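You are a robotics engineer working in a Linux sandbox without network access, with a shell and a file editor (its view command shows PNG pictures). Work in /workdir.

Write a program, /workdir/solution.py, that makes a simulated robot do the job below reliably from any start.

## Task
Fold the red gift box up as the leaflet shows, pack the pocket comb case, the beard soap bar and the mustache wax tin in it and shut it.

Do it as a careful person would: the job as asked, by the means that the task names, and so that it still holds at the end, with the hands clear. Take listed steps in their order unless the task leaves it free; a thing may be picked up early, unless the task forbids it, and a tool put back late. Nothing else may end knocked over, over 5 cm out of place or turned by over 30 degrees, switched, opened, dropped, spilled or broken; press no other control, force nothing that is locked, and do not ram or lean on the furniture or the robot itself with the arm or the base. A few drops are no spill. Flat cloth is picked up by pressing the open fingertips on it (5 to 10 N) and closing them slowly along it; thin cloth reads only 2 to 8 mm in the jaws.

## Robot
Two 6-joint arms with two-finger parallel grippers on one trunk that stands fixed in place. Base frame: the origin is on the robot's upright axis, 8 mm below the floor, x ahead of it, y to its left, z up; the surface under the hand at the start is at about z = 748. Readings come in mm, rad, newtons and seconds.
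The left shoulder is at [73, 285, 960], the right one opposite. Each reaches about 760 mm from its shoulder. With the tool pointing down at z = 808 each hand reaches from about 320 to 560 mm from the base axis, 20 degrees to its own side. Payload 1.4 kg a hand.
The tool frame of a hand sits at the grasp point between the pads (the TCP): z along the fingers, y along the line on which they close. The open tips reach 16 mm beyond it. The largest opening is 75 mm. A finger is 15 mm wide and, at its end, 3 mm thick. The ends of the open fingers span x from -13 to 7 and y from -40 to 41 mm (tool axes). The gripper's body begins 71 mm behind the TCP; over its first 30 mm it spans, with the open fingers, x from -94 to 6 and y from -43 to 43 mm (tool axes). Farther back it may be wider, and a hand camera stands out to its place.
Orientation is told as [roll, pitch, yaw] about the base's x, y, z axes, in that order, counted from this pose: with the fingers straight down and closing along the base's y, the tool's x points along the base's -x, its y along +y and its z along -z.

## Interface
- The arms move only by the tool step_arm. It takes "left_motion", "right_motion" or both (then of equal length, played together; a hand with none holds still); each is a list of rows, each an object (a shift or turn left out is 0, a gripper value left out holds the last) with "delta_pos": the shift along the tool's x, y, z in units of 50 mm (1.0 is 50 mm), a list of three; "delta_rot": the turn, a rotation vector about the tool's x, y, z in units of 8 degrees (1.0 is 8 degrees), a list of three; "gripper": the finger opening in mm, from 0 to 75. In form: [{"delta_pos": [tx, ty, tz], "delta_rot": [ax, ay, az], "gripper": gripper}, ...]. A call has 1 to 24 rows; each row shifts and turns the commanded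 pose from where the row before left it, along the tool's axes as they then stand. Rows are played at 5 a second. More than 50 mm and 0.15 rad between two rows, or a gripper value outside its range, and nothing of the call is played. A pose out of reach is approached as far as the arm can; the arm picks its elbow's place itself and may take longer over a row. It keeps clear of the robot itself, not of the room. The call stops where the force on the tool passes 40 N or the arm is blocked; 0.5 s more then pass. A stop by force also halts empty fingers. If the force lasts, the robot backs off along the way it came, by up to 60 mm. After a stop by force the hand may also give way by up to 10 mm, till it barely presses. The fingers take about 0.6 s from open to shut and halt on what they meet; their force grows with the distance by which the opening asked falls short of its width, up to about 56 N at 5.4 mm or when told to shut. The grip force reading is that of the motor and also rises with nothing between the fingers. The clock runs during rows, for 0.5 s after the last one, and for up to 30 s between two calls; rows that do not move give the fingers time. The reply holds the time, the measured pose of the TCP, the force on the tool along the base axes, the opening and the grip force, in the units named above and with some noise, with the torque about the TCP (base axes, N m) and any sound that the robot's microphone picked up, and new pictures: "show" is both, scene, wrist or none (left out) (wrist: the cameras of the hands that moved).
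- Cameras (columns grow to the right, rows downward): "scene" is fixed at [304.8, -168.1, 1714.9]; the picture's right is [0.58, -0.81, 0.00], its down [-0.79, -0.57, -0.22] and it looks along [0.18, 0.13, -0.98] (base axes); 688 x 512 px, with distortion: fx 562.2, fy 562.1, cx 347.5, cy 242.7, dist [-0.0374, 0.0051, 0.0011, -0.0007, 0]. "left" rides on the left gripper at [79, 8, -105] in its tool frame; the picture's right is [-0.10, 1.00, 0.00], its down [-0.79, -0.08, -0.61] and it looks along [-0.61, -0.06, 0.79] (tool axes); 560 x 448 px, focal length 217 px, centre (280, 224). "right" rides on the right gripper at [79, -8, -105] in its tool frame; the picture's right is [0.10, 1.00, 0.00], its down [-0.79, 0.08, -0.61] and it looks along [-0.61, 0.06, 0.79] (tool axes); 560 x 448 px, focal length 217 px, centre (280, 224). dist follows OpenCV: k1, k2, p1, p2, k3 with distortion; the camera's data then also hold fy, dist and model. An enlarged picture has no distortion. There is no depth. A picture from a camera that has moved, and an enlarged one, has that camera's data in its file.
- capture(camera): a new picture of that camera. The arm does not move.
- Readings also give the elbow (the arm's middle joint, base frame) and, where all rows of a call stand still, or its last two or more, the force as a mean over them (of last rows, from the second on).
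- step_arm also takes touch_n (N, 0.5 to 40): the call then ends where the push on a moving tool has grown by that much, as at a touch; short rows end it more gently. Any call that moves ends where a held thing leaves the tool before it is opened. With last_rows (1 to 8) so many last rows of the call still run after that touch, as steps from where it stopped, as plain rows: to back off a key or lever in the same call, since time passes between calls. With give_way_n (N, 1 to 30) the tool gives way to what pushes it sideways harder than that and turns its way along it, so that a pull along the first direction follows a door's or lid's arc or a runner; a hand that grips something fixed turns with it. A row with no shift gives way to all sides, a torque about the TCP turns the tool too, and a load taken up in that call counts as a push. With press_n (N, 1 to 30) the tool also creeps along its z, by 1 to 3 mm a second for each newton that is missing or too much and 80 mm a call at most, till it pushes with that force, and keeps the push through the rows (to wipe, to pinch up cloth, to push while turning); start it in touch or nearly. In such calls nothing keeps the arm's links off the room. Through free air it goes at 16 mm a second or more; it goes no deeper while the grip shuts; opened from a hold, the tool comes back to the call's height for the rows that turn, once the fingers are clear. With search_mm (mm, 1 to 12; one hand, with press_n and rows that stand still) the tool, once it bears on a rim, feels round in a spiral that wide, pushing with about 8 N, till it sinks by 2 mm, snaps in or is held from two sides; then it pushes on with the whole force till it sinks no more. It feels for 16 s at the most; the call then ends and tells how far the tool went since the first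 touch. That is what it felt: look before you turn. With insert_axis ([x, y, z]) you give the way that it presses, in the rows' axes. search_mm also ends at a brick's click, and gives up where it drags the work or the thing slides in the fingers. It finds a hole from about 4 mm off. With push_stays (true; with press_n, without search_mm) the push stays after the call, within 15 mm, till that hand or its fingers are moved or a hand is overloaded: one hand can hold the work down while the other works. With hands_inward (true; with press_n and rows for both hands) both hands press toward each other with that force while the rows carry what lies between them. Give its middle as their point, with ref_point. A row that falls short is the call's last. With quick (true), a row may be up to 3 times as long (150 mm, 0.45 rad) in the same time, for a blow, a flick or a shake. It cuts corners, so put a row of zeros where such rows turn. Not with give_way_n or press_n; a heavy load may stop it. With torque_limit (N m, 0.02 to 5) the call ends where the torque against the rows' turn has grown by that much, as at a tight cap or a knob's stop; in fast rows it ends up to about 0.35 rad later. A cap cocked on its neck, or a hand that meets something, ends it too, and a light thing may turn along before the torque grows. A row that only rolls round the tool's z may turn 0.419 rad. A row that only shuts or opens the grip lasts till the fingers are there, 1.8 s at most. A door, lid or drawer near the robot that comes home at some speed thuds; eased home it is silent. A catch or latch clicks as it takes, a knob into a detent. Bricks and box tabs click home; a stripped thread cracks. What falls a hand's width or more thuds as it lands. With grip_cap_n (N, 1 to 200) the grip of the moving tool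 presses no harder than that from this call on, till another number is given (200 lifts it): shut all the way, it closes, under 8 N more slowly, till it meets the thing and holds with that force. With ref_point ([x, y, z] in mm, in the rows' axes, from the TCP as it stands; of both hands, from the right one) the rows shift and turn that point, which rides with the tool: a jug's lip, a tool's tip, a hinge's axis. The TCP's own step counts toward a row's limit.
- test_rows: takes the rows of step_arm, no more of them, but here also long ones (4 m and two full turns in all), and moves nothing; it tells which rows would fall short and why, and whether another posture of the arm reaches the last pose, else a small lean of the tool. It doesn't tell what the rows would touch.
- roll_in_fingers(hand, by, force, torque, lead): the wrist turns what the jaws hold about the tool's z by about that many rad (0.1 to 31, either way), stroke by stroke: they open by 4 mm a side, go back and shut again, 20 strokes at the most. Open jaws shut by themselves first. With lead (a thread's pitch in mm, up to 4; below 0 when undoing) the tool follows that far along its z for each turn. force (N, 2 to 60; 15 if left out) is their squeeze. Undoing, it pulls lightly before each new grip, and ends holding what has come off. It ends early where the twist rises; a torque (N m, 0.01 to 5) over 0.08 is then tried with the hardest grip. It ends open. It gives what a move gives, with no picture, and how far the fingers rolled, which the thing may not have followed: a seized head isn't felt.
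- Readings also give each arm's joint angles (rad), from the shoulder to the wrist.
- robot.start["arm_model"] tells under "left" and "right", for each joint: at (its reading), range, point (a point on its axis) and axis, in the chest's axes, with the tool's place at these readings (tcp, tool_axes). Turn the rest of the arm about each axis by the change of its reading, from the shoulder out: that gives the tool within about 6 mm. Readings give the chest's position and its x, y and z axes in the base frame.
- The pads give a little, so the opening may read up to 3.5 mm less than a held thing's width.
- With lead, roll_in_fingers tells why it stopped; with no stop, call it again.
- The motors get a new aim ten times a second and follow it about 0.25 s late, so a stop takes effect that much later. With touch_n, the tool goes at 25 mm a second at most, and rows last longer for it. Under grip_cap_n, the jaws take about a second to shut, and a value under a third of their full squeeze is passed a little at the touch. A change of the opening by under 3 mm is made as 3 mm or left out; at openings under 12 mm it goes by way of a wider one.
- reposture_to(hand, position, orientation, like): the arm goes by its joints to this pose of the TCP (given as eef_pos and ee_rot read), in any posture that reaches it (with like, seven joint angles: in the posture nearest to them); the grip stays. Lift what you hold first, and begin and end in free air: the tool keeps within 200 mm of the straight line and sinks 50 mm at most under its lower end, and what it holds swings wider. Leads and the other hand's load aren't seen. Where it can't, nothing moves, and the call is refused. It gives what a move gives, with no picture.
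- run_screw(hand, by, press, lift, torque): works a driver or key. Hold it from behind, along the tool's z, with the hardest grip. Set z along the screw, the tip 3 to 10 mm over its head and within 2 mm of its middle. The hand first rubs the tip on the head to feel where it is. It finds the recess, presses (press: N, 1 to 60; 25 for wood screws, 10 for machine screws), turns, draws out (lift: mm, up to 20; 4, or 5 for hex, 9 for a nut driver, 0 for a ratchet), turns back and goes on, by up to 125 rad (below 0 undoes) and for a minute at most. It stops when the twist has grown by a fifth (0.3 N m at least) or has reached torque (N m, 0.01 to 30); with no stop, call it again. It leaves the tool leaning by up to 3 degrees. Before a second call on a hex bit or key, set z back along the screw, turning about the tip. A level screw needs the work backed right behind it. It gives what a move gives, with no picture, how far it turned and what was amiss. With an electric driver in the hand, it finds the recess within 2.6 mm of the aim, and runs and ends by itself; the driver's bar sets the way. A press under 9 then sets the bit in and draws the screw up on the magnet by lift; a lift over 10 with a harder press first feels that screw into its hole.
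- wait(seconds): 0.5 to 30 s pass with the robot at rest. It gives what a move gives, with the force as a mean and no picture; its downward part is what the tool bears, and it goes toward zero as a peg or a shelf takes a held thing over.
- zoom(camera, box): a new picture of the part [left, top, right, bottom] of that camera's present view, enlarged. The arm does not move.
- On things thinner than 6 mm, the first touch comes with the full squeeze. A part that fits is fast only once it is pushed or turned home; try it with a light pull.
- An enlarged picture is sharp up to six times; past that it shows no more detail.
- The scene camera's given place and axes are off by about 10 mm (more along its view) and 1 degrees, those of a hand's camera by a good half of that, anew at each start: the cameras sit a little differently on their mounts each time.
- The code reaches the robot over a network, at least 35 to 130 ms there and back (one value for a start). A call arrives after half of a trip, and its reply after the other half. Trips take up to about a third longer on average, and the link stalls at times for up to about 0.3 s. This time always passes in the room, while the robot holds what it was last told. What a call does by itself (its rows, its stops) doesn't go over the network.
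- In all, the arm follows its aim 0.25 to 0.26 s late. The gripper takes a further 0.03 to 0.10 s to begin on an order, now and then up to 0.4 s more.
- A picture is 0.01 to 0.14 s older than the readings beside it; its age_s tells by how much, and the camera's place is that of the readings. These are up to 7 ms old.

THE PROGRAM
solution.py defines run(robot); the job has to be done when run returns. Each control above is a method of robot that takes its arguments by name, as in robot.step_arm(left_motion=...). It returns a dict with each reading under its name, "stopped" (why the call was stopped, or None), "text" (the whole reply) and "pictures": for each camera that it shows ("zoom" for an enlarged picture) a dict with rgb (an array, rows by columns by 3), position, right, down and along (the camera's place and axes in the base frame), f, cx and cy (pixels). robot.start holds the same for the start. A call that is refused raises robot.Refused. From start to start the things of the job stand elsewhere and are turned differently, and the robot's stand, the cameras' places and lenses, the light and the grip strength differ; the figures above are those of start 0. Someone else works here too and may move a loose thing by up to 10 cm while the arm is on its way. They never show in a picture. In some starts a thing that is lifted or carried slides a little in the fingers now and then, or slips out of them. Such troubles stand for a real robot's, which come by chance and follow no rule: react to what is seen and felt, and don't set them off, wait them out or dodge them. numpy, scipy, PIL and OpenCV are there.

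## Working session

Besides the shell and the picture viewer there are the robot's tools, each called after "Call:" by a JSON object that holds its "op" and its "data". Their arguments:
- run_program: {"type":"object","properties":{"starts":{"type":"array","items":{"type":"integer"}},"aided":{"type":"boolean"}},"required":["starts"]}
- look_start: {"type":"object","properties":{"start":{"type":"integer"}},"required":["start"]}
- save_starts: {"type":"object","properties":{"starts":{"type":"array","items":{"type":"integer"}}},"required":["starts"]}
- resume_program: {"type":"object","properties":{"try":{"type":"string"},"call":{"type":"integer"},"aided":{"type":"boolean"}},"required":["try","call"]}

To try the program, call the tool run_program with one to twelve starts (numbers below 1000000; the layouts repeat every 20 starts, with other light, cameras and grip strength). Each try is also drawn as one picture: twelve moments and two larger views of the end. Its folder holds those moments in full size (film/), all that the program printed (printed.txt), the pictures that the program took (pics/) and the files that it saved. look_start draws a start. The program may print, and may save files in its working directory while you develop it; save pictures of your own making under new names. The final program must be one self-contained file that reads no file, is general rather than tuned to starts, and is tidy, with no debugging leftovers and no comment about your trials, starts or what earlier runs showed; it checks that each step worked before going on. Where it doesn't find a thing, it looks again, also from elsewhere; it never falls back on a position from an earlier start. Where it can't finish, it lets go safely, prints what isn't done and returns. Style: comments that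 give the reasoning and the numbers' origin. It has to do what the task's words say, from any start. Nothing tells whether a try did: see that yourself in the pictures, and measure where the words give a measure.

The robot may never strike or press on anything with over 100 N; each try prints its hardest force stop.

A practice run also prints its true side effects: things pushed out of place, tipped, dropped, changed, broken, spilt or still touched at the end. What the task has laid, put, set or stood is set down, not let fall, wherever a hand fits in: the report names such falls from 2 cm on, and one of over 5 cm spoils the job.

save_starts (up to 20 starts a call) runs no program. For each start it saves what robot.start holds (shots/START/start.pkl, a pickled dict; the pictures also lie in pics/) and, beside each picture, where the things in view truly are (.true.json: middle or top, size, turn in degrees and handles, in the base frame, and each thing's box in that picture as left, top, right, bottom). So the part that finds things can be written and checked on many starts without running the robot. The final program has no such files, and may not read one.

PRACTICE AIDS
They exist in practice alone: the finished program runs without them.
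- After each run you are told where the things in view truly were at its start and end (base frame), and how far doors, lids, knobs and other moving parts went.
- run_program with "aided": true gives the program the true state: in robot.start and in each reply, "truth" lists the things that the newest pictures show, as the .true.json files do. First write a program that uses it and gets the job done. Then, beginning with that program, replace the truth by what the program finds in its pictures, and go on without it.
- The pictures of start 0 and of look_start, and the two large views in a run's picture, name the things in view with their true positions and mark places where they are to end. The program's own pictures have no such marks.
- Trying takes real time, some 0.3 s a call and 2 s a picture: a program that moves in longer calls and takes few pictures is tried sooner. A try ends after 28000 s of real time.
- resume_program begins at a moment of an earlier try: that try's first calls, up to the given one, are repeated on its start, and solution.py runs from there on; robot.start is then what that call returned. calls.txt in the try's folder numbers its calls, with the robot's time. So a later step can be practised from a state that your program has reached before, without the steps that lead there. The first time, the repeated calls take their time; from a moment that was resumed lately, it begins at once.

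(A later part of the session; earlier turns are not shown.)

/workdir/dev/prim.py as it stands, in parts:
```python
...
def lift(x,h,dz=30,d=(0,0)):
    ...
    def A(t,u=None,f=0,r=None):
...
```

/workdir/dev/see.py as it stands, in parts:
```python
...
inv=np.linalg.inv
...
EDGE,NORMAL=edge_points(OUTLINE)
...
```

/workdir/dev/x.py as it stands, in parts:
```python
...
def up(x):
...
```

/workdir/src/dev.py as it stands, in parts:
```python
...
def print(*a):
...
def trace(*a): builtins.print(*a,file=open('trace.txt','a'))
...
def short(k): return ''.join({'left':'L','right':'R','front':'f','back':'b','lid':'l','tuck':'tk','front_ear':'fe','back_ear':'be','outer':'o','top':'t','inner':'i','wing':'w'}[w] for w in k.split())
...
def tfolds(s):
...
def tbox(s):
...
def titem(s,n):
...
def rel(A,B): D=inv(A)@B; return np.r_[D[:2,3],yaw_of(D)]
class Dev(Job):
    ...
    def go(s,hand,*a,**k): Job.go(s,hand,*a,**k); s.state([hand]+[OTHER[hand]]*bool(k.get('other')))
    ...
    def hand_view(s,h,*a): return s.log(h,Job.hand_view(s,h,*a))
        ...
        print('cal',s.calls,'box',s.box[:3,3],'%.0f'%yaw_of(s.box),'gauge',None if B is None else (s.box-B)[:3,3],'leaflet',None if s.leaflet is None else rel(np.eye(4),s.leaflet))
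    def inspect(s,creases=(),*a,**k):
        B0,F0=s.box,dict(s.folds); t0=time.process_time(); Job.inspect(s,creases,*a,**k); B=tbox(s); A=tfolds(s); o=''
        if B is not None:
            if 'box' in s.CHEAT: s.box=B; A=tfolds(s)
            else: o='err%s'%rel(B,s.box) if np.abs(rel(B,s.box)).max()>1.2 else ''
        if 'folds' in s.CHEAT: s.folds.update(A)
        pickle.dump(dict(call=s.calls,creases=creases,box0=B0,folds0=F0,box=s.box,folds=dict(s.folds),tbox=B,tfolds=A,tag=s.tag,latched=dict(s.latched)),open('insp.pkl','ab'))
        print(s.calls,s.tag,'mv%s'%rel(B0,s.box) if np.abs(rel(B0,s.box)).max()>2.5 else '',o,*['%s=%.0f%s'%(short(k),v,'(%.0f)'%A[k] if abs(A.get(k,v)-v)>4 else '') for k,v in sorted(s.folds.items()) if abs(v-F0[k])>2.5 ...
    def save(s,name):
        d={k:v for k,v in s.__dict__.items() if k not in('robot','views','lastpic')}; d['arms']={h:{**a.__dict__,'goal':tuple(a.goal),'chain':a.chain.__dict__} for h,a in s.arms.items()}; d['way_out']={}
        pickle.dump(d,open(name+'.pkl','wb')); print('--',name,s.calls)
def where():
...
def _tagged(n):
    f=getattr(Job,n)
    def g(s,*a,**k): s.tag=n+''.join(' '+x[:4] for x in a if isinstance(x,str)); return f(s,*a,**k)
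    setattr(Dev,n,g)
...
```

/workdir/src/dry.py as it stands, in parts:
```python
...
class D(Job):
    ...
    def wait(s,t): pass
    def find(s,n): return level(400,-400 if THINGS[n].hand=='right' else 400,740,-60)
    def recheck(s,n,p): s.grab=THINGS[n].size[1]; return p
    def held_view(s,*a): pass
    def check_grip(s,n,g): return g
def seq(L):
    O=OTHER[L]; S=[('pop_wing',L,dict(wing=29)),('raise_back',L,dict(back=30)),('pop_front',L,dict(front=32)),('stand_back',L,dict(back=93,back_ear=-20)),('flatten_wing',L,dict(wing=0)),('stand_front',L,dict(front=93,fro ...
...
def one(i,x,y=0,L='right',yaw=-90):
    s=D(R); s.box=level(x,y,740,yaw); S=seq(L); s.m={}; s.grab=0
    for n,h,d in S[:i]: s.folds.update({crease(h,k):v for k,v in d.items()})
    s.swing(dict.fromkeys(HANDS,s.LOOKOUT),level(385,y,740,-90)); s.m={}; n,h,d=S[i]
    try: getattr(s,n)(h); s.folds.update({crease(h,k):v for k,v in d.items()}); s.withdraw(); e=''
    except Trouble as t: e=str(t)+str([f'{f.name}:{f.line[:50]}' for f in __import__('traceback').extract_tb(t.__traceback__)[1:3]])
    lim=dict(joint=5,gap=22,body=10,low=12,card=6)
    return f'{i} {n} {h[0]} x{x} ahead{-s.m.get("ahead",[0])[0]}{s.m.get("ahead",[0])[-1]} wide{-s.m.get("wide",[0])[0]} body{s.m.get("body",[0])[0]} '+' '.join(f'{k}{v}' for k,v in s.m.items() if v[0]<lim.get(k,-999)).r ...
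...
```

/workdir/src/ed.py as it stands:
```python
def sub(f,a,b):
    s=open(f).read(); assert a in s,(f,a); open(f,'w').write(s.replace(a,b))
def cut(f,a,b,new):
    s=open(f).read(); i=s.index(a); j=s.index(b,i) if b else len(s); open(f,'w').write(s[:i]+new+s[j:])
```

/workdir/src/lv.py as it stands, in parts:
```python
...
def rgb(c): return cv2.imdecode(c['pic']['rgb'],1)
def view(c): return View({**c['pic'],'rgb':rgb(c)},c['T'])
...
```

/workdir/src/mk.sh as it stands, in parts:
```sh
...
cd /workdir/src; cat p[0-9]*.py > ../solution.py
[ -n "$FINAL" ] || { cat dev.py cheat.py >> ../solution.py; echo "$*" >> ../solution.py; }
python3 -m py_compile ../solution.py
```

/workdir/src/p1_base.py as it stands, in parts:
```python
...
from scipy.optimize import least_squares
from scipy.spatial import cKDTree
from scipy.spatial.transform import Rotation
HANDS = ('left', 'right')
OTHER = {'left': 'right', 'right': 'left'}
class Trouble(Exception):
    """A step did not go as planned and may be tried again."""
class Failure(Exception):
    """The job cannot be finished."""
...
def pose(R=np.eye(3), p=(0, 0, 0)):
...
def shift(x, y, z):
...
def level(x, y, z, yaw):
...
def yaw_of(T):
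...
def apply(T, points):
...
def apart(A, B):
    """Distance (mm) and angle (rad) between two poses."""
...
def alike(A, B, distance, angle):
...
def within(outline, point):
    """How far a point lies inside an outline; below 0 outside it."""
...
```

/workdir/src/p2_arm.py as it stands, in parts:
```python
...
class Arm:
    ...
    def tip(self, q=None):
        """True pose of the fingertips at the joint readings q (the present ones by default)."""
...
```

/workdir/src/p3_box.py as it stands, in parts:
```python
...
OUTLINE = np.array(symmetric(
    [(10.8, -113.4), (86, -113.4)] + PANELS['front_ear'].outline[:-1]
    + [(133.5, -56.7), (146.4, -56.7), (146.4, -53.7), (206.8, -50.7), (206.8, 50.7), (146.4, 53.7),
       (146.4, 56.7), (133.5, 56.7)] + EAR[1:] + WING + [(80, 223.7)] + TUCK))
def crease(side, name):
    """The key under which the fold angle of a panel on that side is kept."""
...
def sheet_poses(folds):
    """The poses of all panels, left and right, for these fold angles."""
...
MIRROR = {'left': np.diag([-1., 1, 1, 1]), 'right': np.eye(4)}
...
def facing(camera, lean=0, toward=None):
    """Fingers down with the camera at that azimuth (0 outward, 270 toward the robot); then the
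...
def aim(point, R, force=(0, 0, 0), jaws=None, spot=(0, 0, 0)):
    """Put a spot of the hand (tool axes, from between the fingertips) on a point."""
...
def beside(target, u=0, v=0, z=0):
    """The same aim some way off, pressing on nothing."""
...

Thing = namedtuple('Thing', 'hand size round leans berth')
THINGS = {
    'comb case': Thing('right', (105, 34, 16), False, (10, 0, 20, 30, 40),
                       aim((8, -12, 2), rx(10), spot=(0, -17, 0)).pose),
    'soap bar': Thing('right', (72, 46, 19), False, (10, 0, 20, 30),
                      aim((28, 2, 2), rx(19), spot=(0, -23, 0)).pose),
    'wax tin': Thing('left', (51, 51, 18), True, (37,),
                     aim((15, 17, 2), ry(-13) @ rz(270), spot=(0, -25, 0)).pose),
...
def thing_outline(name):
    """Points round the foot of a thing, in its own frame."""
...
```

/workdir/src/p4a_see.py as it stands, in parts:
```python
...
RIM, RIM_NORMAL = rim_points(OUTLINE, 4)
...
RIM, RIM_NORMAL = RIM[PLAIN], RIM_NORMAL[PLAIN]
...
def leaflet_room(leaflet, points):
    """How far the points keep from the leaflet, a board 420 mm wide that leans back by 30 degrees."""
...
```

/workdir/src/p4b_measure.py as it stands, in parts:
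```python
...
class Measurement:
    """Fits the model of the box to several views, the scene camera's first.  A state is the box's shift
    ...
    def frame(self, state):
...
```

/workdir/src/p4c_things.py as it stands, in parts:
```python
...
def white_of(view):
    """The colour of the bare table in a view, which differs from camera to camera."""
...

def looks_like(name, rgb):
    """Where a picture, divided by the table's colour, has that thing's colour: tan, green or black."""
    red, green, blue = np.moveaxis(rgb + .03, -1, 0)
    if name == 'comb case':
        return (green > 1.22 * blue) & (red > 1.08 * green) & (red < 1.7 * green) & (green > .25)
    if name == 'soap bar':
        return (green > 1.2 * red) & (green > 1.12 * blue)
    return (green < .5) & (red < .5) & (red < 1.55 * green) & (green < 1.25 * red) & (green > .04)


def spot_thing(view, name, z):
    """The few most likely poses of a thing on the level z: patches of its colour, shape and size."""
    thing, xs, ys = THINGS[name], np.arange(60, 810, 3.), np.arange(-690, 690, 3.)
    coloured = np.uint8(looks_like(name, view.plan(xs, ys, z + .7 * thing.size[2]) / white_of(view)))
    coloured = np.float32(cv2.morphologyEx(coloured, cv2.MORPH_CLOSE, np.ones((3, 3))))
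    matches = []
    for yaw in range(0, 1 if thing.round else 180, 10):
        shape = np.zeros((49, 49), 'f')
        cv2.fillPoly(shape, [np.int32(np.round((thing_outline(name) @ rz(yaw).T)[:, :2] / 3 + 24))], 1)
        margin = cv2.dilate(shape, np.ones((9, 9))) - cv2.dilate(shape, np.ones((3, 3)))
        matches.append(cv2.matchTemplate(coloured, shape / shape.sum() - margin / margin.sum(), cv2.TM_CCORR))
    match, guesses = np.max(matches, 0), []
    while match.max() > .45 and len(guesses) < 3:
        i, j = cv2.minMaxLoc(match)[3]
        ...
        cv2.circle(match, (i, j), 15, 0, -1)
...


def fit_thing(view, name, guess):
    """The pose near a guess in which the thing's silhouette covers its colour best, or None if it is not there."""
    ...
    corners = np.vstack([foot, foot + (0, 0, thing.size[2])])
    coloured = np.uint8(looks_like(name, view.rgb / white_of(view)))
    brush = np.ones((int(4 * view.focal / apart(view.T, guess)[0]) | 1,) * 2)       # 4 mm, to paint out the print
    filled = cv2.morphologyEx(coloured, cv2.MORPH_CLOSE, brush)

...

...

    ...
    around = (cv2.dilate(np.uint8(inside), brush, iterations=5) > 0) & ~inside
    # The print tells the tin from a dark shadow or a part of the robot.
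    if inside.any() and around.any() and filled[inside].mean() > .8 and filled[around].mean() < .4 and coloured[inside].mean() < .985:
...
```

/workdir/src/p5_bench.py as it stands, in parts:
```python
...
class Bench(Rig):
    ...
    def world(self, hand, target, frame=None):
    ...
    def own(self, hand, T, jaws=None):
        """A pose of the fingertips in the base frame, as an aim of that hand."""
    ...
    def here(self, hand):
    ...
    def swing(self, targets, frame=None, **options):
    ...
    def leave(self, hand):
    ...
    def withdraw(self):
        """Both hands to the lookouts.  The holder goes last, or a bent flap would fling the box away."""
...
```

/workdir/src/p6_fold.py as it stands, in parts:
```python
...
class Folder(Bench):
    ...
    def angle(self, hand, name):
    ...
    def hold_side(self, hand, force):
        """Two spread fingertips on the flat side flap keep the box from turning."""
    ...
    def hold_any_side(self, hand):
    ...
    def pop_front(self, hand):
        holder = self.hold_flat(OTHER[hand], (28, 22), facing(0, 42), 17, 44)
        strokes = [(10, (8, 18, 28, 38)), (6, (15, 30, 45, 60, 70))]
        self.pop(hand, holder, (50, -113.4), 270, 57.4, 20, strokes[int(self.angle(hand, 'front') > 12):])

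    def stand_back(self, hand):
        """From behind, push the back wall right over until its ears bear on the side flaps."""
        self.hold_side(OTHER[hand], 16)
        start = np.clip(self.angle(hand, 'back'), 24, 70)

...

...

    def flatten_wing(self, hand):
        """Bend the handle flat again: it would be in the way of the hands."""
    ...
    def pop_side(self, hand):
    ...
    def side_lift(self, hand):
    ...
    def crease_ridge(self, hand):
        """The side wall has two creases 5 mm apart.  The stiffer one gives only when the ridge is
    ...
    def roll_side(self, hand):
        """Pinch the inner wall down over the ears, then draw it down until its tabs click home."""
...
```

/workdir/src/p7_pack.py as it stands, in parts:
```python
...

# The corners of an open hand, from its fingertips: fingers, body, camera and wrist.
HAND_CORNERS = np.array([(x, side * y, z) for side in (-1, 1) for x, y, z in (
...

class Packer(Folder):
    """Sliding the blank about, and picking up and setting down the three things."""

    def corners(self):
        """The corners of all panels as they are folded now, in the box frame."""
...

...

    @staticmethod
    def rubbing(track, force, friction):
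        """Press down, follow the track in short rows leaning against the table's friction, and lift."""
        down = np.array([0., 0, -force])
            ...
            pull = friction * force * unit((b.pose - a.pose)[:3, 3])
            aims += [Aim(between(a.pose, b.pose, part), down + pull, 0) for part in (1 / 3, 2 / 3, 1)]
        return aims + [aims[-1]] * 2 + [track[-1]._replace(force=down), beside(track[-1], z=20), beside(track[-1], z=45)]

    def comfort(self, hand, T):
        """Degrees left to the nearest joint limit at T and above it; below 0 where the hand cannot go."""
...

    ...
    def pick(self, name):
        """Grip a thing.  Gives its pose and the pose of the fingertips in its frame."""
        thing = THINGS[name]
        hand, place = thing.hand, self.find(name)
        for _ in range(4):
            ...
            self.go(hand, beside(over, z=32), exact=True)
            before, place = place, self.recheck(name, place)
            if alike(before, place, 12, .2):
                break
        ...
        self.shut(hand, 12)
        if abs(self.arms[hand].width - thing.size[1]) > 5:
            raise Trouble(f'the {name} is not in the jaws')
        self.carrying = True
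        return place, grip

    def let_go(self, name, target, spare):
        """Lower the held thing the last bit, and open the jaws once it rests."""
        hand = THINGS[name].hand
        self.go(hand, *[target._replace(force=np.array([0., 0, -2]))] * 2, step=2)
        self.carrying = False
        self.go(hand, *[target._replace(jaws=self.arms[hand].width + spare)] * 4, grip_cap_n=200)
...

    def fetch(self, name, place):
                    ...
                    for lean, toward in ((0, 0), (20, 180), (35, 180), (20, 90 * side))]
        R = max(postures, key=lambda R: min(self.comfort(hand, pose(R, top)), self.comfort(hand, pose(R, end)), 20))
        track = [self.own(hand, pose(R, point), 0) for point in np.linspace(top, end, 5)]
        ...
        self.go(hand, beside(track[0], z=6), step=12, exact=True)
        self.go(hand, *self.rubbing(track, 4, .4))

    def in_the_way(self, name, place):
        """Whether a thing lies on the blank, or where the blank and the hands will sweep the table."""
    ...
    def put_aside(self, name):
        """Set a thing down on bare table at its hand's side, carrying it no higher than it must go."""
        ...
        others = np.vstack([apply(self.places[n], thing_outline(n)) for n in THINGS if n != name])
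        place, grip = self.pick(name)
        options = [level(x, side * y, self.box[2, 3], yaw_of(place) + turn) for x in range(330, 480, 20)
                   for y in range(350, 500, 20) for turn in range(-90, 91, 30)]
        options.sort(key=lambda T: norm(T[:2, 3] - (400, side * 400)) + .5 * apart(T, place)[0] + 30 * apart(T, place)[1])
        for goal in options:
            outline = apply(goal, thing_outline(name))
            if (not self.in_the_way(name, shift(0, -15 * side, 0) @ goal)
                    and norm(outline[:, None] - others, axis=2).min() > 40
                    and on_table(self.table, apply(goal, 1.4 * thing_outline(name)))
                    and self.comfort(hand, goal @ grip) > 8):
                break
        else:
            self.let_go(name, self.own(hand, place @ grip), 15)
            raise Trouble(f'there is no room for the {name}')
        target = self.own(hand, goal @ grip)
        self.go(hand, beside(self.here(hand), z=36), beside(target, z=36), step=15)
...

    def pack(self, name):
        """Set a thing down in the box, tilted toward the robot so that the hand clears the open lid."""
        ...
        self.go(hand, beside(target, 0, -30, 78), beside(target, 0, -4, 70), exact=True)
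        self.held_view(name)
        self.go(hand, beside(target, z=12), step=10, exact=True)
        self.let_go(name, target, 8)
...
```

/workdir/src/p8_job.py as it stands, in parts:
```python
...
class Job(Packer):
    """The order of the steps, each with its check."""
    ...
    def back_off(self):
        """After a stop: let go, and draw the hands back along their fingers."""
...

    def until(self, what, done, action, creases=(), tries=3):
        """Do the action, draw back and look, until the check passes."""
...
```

```bash
cd /workdir/src && python3 - <<'E'
from ed import *
sub('p4c_things.py','''def looks_like(name, rgb):
    """Where a picture, divided by the table's colour, has that thing's colour: tan, green or black."""''','''def has_colour(colour, rgb):
    """Where a picture, divided by the table's colour, is tan, green or black."""''')
sub('p4c_things.py',"if name == 'comb case':","if colour == 'tan':")
sub('p4c_things.py',"if name == 'soap bar':","if colour == 'green':")
sub('p4c_things.py',"looks_like(name, view.plan","has_colour(thing.colour, view.plan")
sub('p4c_things.py',"    coloured = np.uint8(looks_like(name, view.rgb / white_of(view)))\n","    rgb = view.rgb / white_of(view)\n")
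sub('p4c_things.py',"cv2.morphologyEx(coloured, cv2.MORPH_CLOSE, brush)","cv2.morphologyEx(np.uint8(has_colour(thing.colour, rgb)), cv2.MORPH_CLOSE, brush)")
cut('p4c_things.py',"    # The print tells",None,'''    if not inside.any() or not around.any() or filled[inside].mean() < .8 or filled[around].mean() > .4:
        return None
    # Its golden print tells the tin from a deep shadow or a part of the robot.
    return place if thing.colour != 'black' or has_colour('tan', rgb[inside]).mean() > .015 else None


''')
sub('p3_box.py',"'hand size round leans berth'","'hand colour size round leans berth'")
sub('p3_box.py',"Thing('right', (105","Thing('right', 'tan', (105");sub('p3_box.py',"Thing('right', (72","Thing('right', 'green', (72");sub('p3_box.py',"Thing('left', (51","Thing('left', 'black', (51")
sub('p1_base.py',"import cKDTree","import ConvexHull, cKDTree")
sub('p6_fold.py',"(28, 22), facing(0, 42), 17, 44)","(28, 21), facing(0, 42), 25, 52)")
sub('p6_fold.py',"strokes = [(10, (8,","strokes = [(9, (8,")
sub('p6_fold.py',"""        self.hold_side(OTHER[hand], 16)
        start, flip""","""        self.hold_side(OTHER[hand], 22)
        start, flip""")
cut('p7_pack.py','# The corners of an open hand','class Packer','''def hand_corners(jaws):
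    """The corners of a hand, from its fingertips: fingers, body, camera and wrist."""
    return np.array([(x, side * y, z) for side in (-1, 1) for x, y, z in (
        (7, jaws / 2 + 3, 0), (-90, jaws / 2 + 29, -73), (7, jaws / 2 + 29, -73), (-93, 43, -108),
        (102, 21, -115), (102, 21, -143), (-84, 40, -200))])


''')
cut('p7_pack.py','    def corners(self)','    @staticmethod\n    def rubbing','''    def edges(self):
        """Points along the edges of all panels as they are folded now, in the box frame."""
        return Measurement.place(sheet_poses(self.folds), EDGE_SHEET, EDGE)

    def drag(self, goal):
        """One stroke of sliding and turning the box toward the goal, with both hands pressing on it."""
        pivot = np.array([0, 49., 0])       # the middle of the smallest circle round the blank
        upright = self.folds['back'] > 15
        turn = np.clip(yaw_of(inv(self.box) @ goal), -40, 40)
        start = apply(self.box, pivot)
        travel = apply(goal, pivot) - start
        travel *= min(1, 140 / (norm(travel) + 1e-6))
        course, edges, plans = [], self.edges(), {}
        for part in np.linspace(0, 1, 7):
            T = level(*(start + part * travel), yaw_of(self.box) + part * turn) @ shift(*-pivot)
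            while part and leaflet_room(self.leaflet, apply(T, edges)) < 6:
                T = shift(-2, 0, 0) @ T
            course.append(T)
        if upright:
            for hand in HANDS:
                self.hold_any_side(hand)
                plans[hand] = [self.own(hand, self.world(hand, self.here(hand), T).pose) for T in course]
        else:
            spots = np.array([(u, v, 4) for u in range(-190, 191, 10) for v in range(-100, 270, 10)
                              if within(OUTLINE, (u, v)) > 16 and (v < 110 or abs(u) < 50)])
            tracks = np.stack([apply(T, spots) for T in course], 1)
            overhang = [min(within(self.table, point) for point in track[::3]) < 12 for track in tracks]
            middle = start + travel / 2
            for hand, side in zip(HANDS, (1, -1)):
                handy = (np.clip(middle[0], 340, 400), middle[1] + 160 * side, middle[2])
                track = tracks[np.where(overhang, np.inf, (norm(tracks - handy, axis=2) ** 2).sum(1)).argmin()]
                R = self.world(hand, aim((0, 0, 0), facing(340, 20, 350)), level(0, 0, 0, -90)).pose[:3, :3]
                plans[hand] = [self.own(hand, pose(R, point), 0) for point in track]
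            self.swing({hand: beside(plans[hand][0], z=45) for hand in HANDS})
            self.go('left', beside(plans['left'][0], z=6), other=[beside(plans['right'][0], z=6)], step=12, exact=True)
        self.go('left', *self.rubbing(plans['left'], 8, .5), other=self.rubbing(plans['right'], 8, .5), step=40)
        self.box = course[-1]
        self.go('left', beside(self.here('left'), z=25), other=[beside(self.here('right'), z=25)], step=10)

''')
sub('p7_pack.py',"leaning against the table's friction, and lift.","while leaning against the table's friction, and let up.")
sub('p7_pack.py',"down + pull, 0) for","down + pull, None) for")
sub('p7_pack.py',"[track[-1]._replace(force=down), beside(track[-1], z=20), beside(track[-1], z=45)]","[track[-1]._replace(force=down), track[-1]]")
cut('p7_pack.py','    def comfort(','            try:\n','''    def comfort(self, hand, T, jaws=70):
        """Degrees left to the nearest joint limit at T and above it; below 0 where the hand cannot go."""
        arm, margins, edges = self.arms[hand], [], self.edges()
        card, faces = apply(self.box, edges[edges[:, 2] > 12]), ConvexHull(hand_corners(jaws)).equations
        for place in T, shift(0, 0, 70) @ T:
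            corners = apply(place, hand_corners(jaws))
            near_trunk = (corners[:, 0] < 182) & (corners[:, 2] < 885)
            in_card = (apply(inv(place), card) @ faces[:, :3].T + faces[:, 3] < 3).all(1)
            if near_trunk.any() or in_card.any() or leaflet_room(self.leaflet, corners) < 15:
                return -1
''')
sub('p7_pack.py',"hand, place = thing.hand, self.find(name)","hand, place = thing.hand, self.places[name]")
cut('p7_pack.py',"            before, place = place, self.recheck","            if alike(before",'''            before, place = place, fit_thing(self.hand_view(hand, place[:3, 3], 130), name, place)
            if place is None:
                raise Trouble(f'the {name} is no longer where it was')
''')
sub('p7_pack.py',"min(self.comfort(hand, pose(R, top)), self.comfort(hand, pose(R, end)), 20))","min(20, *(self.comfort(hand, pose(R, point), 0) for point in (top, end))))")
sub('p7_pack.py',"self.go(hand, *self.rubbing(track, 4, .4))","self.go(hand, *self.rubbing(track, 4, .4), beside(track[-1], z=50))")
cut('p7_pack.py',"        place, grip = self.pick(name)\n        options","        target = self.own(hand, goal @ grip)",'''        place, grip = self.pick(name)
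        options = [level(x, side * y, self.box[2, 3], yaw_of(place) + turn) for x in range(300, 530, 20)
                   for y in range(340, 500, 20) for turn in range(-90, 91, 30)]
        options.sort(key=lambda T: norm(T[:2, 3] - (420, side * 340)) + .5 * apart(T, place)[0] + 10 * apart(T, place)[1])
        for goal in options:
            outline = apply(goal, thing_outline(name))
            if (not self.in_the_way(name, shift(0, -12 * side, 0) @ goal)
                    and norm(outline[:, None] - others, axis=2).min() > 40
                    and min(within(self.table, point) for point in outline) > 10
                    and self.comfort(hand, goal @ grip) > 8):
                break
        else:
            self.let_go(name, self.own(hand, place @ grip), 15)
            raise Trouble(f'there is no room for the {name}')
''')
sub('p7_pack.py',"        self.held_view(name)\n","        self.held_view(name)\n")
sub('p7_pack.py','''        hand = THINGS[name].hand
        self.go(hand, *[target._replace(force''','''        hand = THINGS[name].hand
        self.check_grip(name)
        self.go(hand, *[target._replace(force''')
sub('p7_pack.py','''        if abs(self.arms[hand].width - thing.size[1]) > 5:
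            raise Trouble(f'the {name} is not in the jaws')
        self.carrying = True
        return place, grip
''','''        self.check_grip(name)
        self.carrying = True
        return place, grip

    def check_grip(self, name):
        if abs(self.arms[THINGS[name].hand].width - THINGS[name].size[1]) > 5:
            raise Trouble(f'the {name} is not in the jaws')
''')
cut('p8_job.py','    def until(','    STEPS =','''    def until(self, what, done, action, hand=None, tries=3, **expected):
        """Do the action, draw back and look, until the check passes.  expected: the folds it should leave."""
        for attempt in range(tries + 1):
            if done():
                return
            if attempt == tries:
                raise Failure(f'could not {what}')
            try:
                action()
            except Trouble as trouble:
                print(f'{what}: {trouble}')
                self.back_off()
            self.withdraw()
            self.inspect({crease(hand, name): angle for name, angle in expected.items()})

    def bend(self, hand, action, least, tries=3, **expected):
        """Repeat a fold until the first of the named panels keeps at least that angle."""
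        name = next(iter(expected))
        self.until(f'fold the {crease(hand, name)}', lambda: self.angle(hand, name) >= least, lambda: action(hand),
                   hand, tries, **expected)

    def slide(self, x, slack=1):
        """Bring the box square before the robot, its middle at that x."""
        goal = level(x, 0, self.box[2, 3], -90)
        self.until('slide the box into place', lambda: alike(self.box, goal, 10 * slack, .05 * slack),
                   lambda: self.drag(goal), tries=14)

    def farthest(self, wanted, points):
        """The x for the box, up to the wanted one, at which those points of its frame clear the leaflet."""
        while leaflet_room(self.leaflet, apply(level(wanted, 0, self.box[2, 3], -90) @ MIRROR[self.lead], points)) < 12:
            wanted -= 2
        return wanted

    def settle_box(self):
        """Put the box back where the hands work best, if the folding has shoved it away."""
        hands_behind = [(221, 226, 83), (244, 178, 28), (-259, 158, 28)]    # their farthest points
        self.slide(self.farthest(385, np.vstack([self.edges(), hands_behind])), slack=1.8)

    def clear_table(self):
        self.places = {name: self.find(name) for name in THINGS}
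        for name in sorted(THINGS, key=lambda n: -abs(self.places[n][1, 3])):
            if self.in_the_way(name, self.places[name]):
                self.until(f'move the {name} aside', lambda: not self.in_the_way(name, self.locate(name)),
                           lambda: self.put_aside(name), tries=6)
        self.withdraw()

    def locate(self, name):
        self.places[name] = self.find(name)
        return self.places[name]

    def lift_back_wall(self):
        if self.leaflet is not None:
            room = {h: leaflet_room(self.leaflet, apply(level(385, 0, self.box[2, 3], -90) @ MIRROR[h], [(232, 280, 86)]))
                    for h in HANDS}
            self.lead = 'right' if room['right'] >= min(30, room['left']) else 'left'
        self.slide(self.farthest(335, np.vstack([RIM, (232, 330, 86)])))    # that is the lifting hand's camera
        self.bend(self.lead, self.pop_wing, 22, tries=5, wing=30)
        self.bend(self.lead, self.raise_back, 22, back=30, wing=28)

    def lift_front_wall(self):
        x = 385     # the lifting finger must land on the table in front of the flap
        while x < 440 and within(self.table, apply(level(x, 0, 0, -90) @ MIRROR[self.lead], (50, -113, 0))) < 25:
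            x += 3
        self.slide(self.farthest(x, self.edges()))
        self.bend(self.lead, self.pop_front, 22, tries=6, front=30)

    def stand_long_walls(self):
        self.settle_box()
        self.bend(self.lead, self.stand_back, 85, back=92, wing=28)
        self.until('flatten the wing', lambda: self.angle(self.lead, 'wing') < 14, lambda: self.flatten_wing(self.lead),
                   self.lead, wing=0)
        self.settle_box()
        self.bend(self.lead, self.stand_front, 85, front=91)

    def fold_ears(self):
        for hand in self.lead, OTHER[self.lead]:
            self.settle_box()
            self.bend(hand, self.fold_back_ear, 85, back_ear=93)
            self.bend(hand, self.fold_front_ear, 85, front_ear=93)

    def fold_side(self, hand):
        def roll():
            clicks = self.clicks
            try:
                self.roll_side(hand)
            finally:
                self.latched[hand] = self.clicks > clicks

        self.settle_box()
        self.until(f'lift the {hand} side', lambda: self.side_lift(hand) > 22, lambda: self.pop_side(hand),
                   hand, 5, top=8, inner=24)
        self.bend(hand, self.raise_side, 35, outer=46, top=8, inner=33)
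        self.until(f'crease the {hand} side', lambda: self.side_lift(hand) - self.angle(hand, 'outer') > 60,
                   lambda: self.crease_ridge(hand), hand, outer=50, top=50, inner=30)
        self.until(f'latch the {hand} side', lambda: self.latched[hand], roll, hand, outer=90, top=90, inner=90)

    def fold_left_side(self):
        self.fold_side('left')

    def fold_right_side(self):
        self.fold_side('right')

    def is_packed(self, name):
        u, v, _ = np.abs(apply(inv(self.box) @ self.locate(name), thing_outline(name))).max(0)
        return u < 88 and v < 60

    def pack_things(self):
        self.settle_box()
        for name in THINGS:
            self.until(f'pack the {name}', lambda: self.is_packed(name), lambda: self.pack(name), tries=6)

    def fold_flaps(self):
        self.settle_box()
        for hand in HANDS:
            self.bend(hand, self.fold_wing, 85, wing=92)
        self.bend('right', self.fold_tuck, 68, tuck=77)

    def shut_lid(self):
        self.settle_box()
        self.bend('right', self.lower_lid, 38, lid=48, tuck=77)
        self.bend('right', self.tuck_in, 66, lid=74, tuck=101)
        self.bend('right', self.press_lid, 87, lid=90)

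''')
sub('p8_job.py','''    def locate(self, name):
        self.places[name] = self.find(name)
''','''    def locate(self, name):
        self.places[name] = self.find(name)
''')
cut('dev.py','    def inspect(','    def save(','''    def inspect(s,creases):
        B0,F0=s.box,dict(s.folds); o=''; s.truth={}
        try: Job.inspect(s,creases)
        finally:
            B=tbox(s); A=tfolds(s)
            if B is not None: o='err%s'%rel(B,s.box) if np.abs(rel(B,s.box)).max()>2 else ''
            pickle.dump(dict(call=s.calls,creases=creases,box0=B0,folds0=F0,box=s.box,folds=dict(s.folds),tbox=B,tfolds=A,tag=s.tag,latched=dict(s.latched)),open('insp.pkl','ab'))
            print(s.calls,s.tag,*['mv%s'%np.int32(rel(B0,s.box))]*int(np.abs(rel(B0,s.box)).max()>3),*[o]*bool(o),*['sh%.2f'%s.share]*int(s.share<.72),*['%s=%.0f%s'%(short(k),v,'(%.0f)'%A[k] if abs(A.get(k,v)-v)>4 else '') for k,v in sorted(s.folds.items()) if k in creases or (abs(v-F0[k])>6 or abs(A.get(k,v)-v)>8) and k[-3:] not in('top','ner')])
    def find(s,n):
        T=Job.find(s,n); A=titem(s,n); trace('find',n,rel(np.eye(4),T))
        if A is not None and norm((T-A)[:2,3])>5: print('  find err',n,(T-A)[:2,3])
        if s.folds['back']>60 and abs(rel(s.box,T)[0])<100: print('  in',n[:4],np.int32(rel(s.box,T)))
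        return T
    def held_view(s,n): s.hand_view(THINGS[n].hand,s.arms[THINGS[n].hand].tip()[:3,3],90)
''')
sub('dev.py',"' '+x[:4] for","' '+x[0] for")
sub('mk.sh',"dev.py cheat.py","dev.py")
sub('dry.py',"    def find(s,n): return level(400,-400 if THINGS[n].hand=='right' else 400,740,-60)\n    def recheck(s,n,p): s.grab=THINGS[n].size[1]; return p\n","    def hand_view(s,*a): return s\n")
sub('dry.py',"    def check_grip(s,n,g): return g\n","def fit_thing(s,n,p): s.grab=THINGS[n].size[1]; return p\n")
sub('dry.py',"s.m={}; s.grab=0","s.m={}; s.grab=0; s.places={n:level(400,-400 if THINGS[n].hand=='right' else 400,740,-60) for n in THINGS}")
E
rm cheat.py; python3 tt.py 096_start2,096_start7 | grep -v "_find:1" | grep "wax \[" ; sh mk.sh
```

```text
45 _find:3 wax [-0.5 -1.1  0. ] 0.1
51 _find:3 wax [-0.5 -1.1  0. ] 0.1
45 _find:3 wax [ 0.1 -0.5  0. ] 0.1
```

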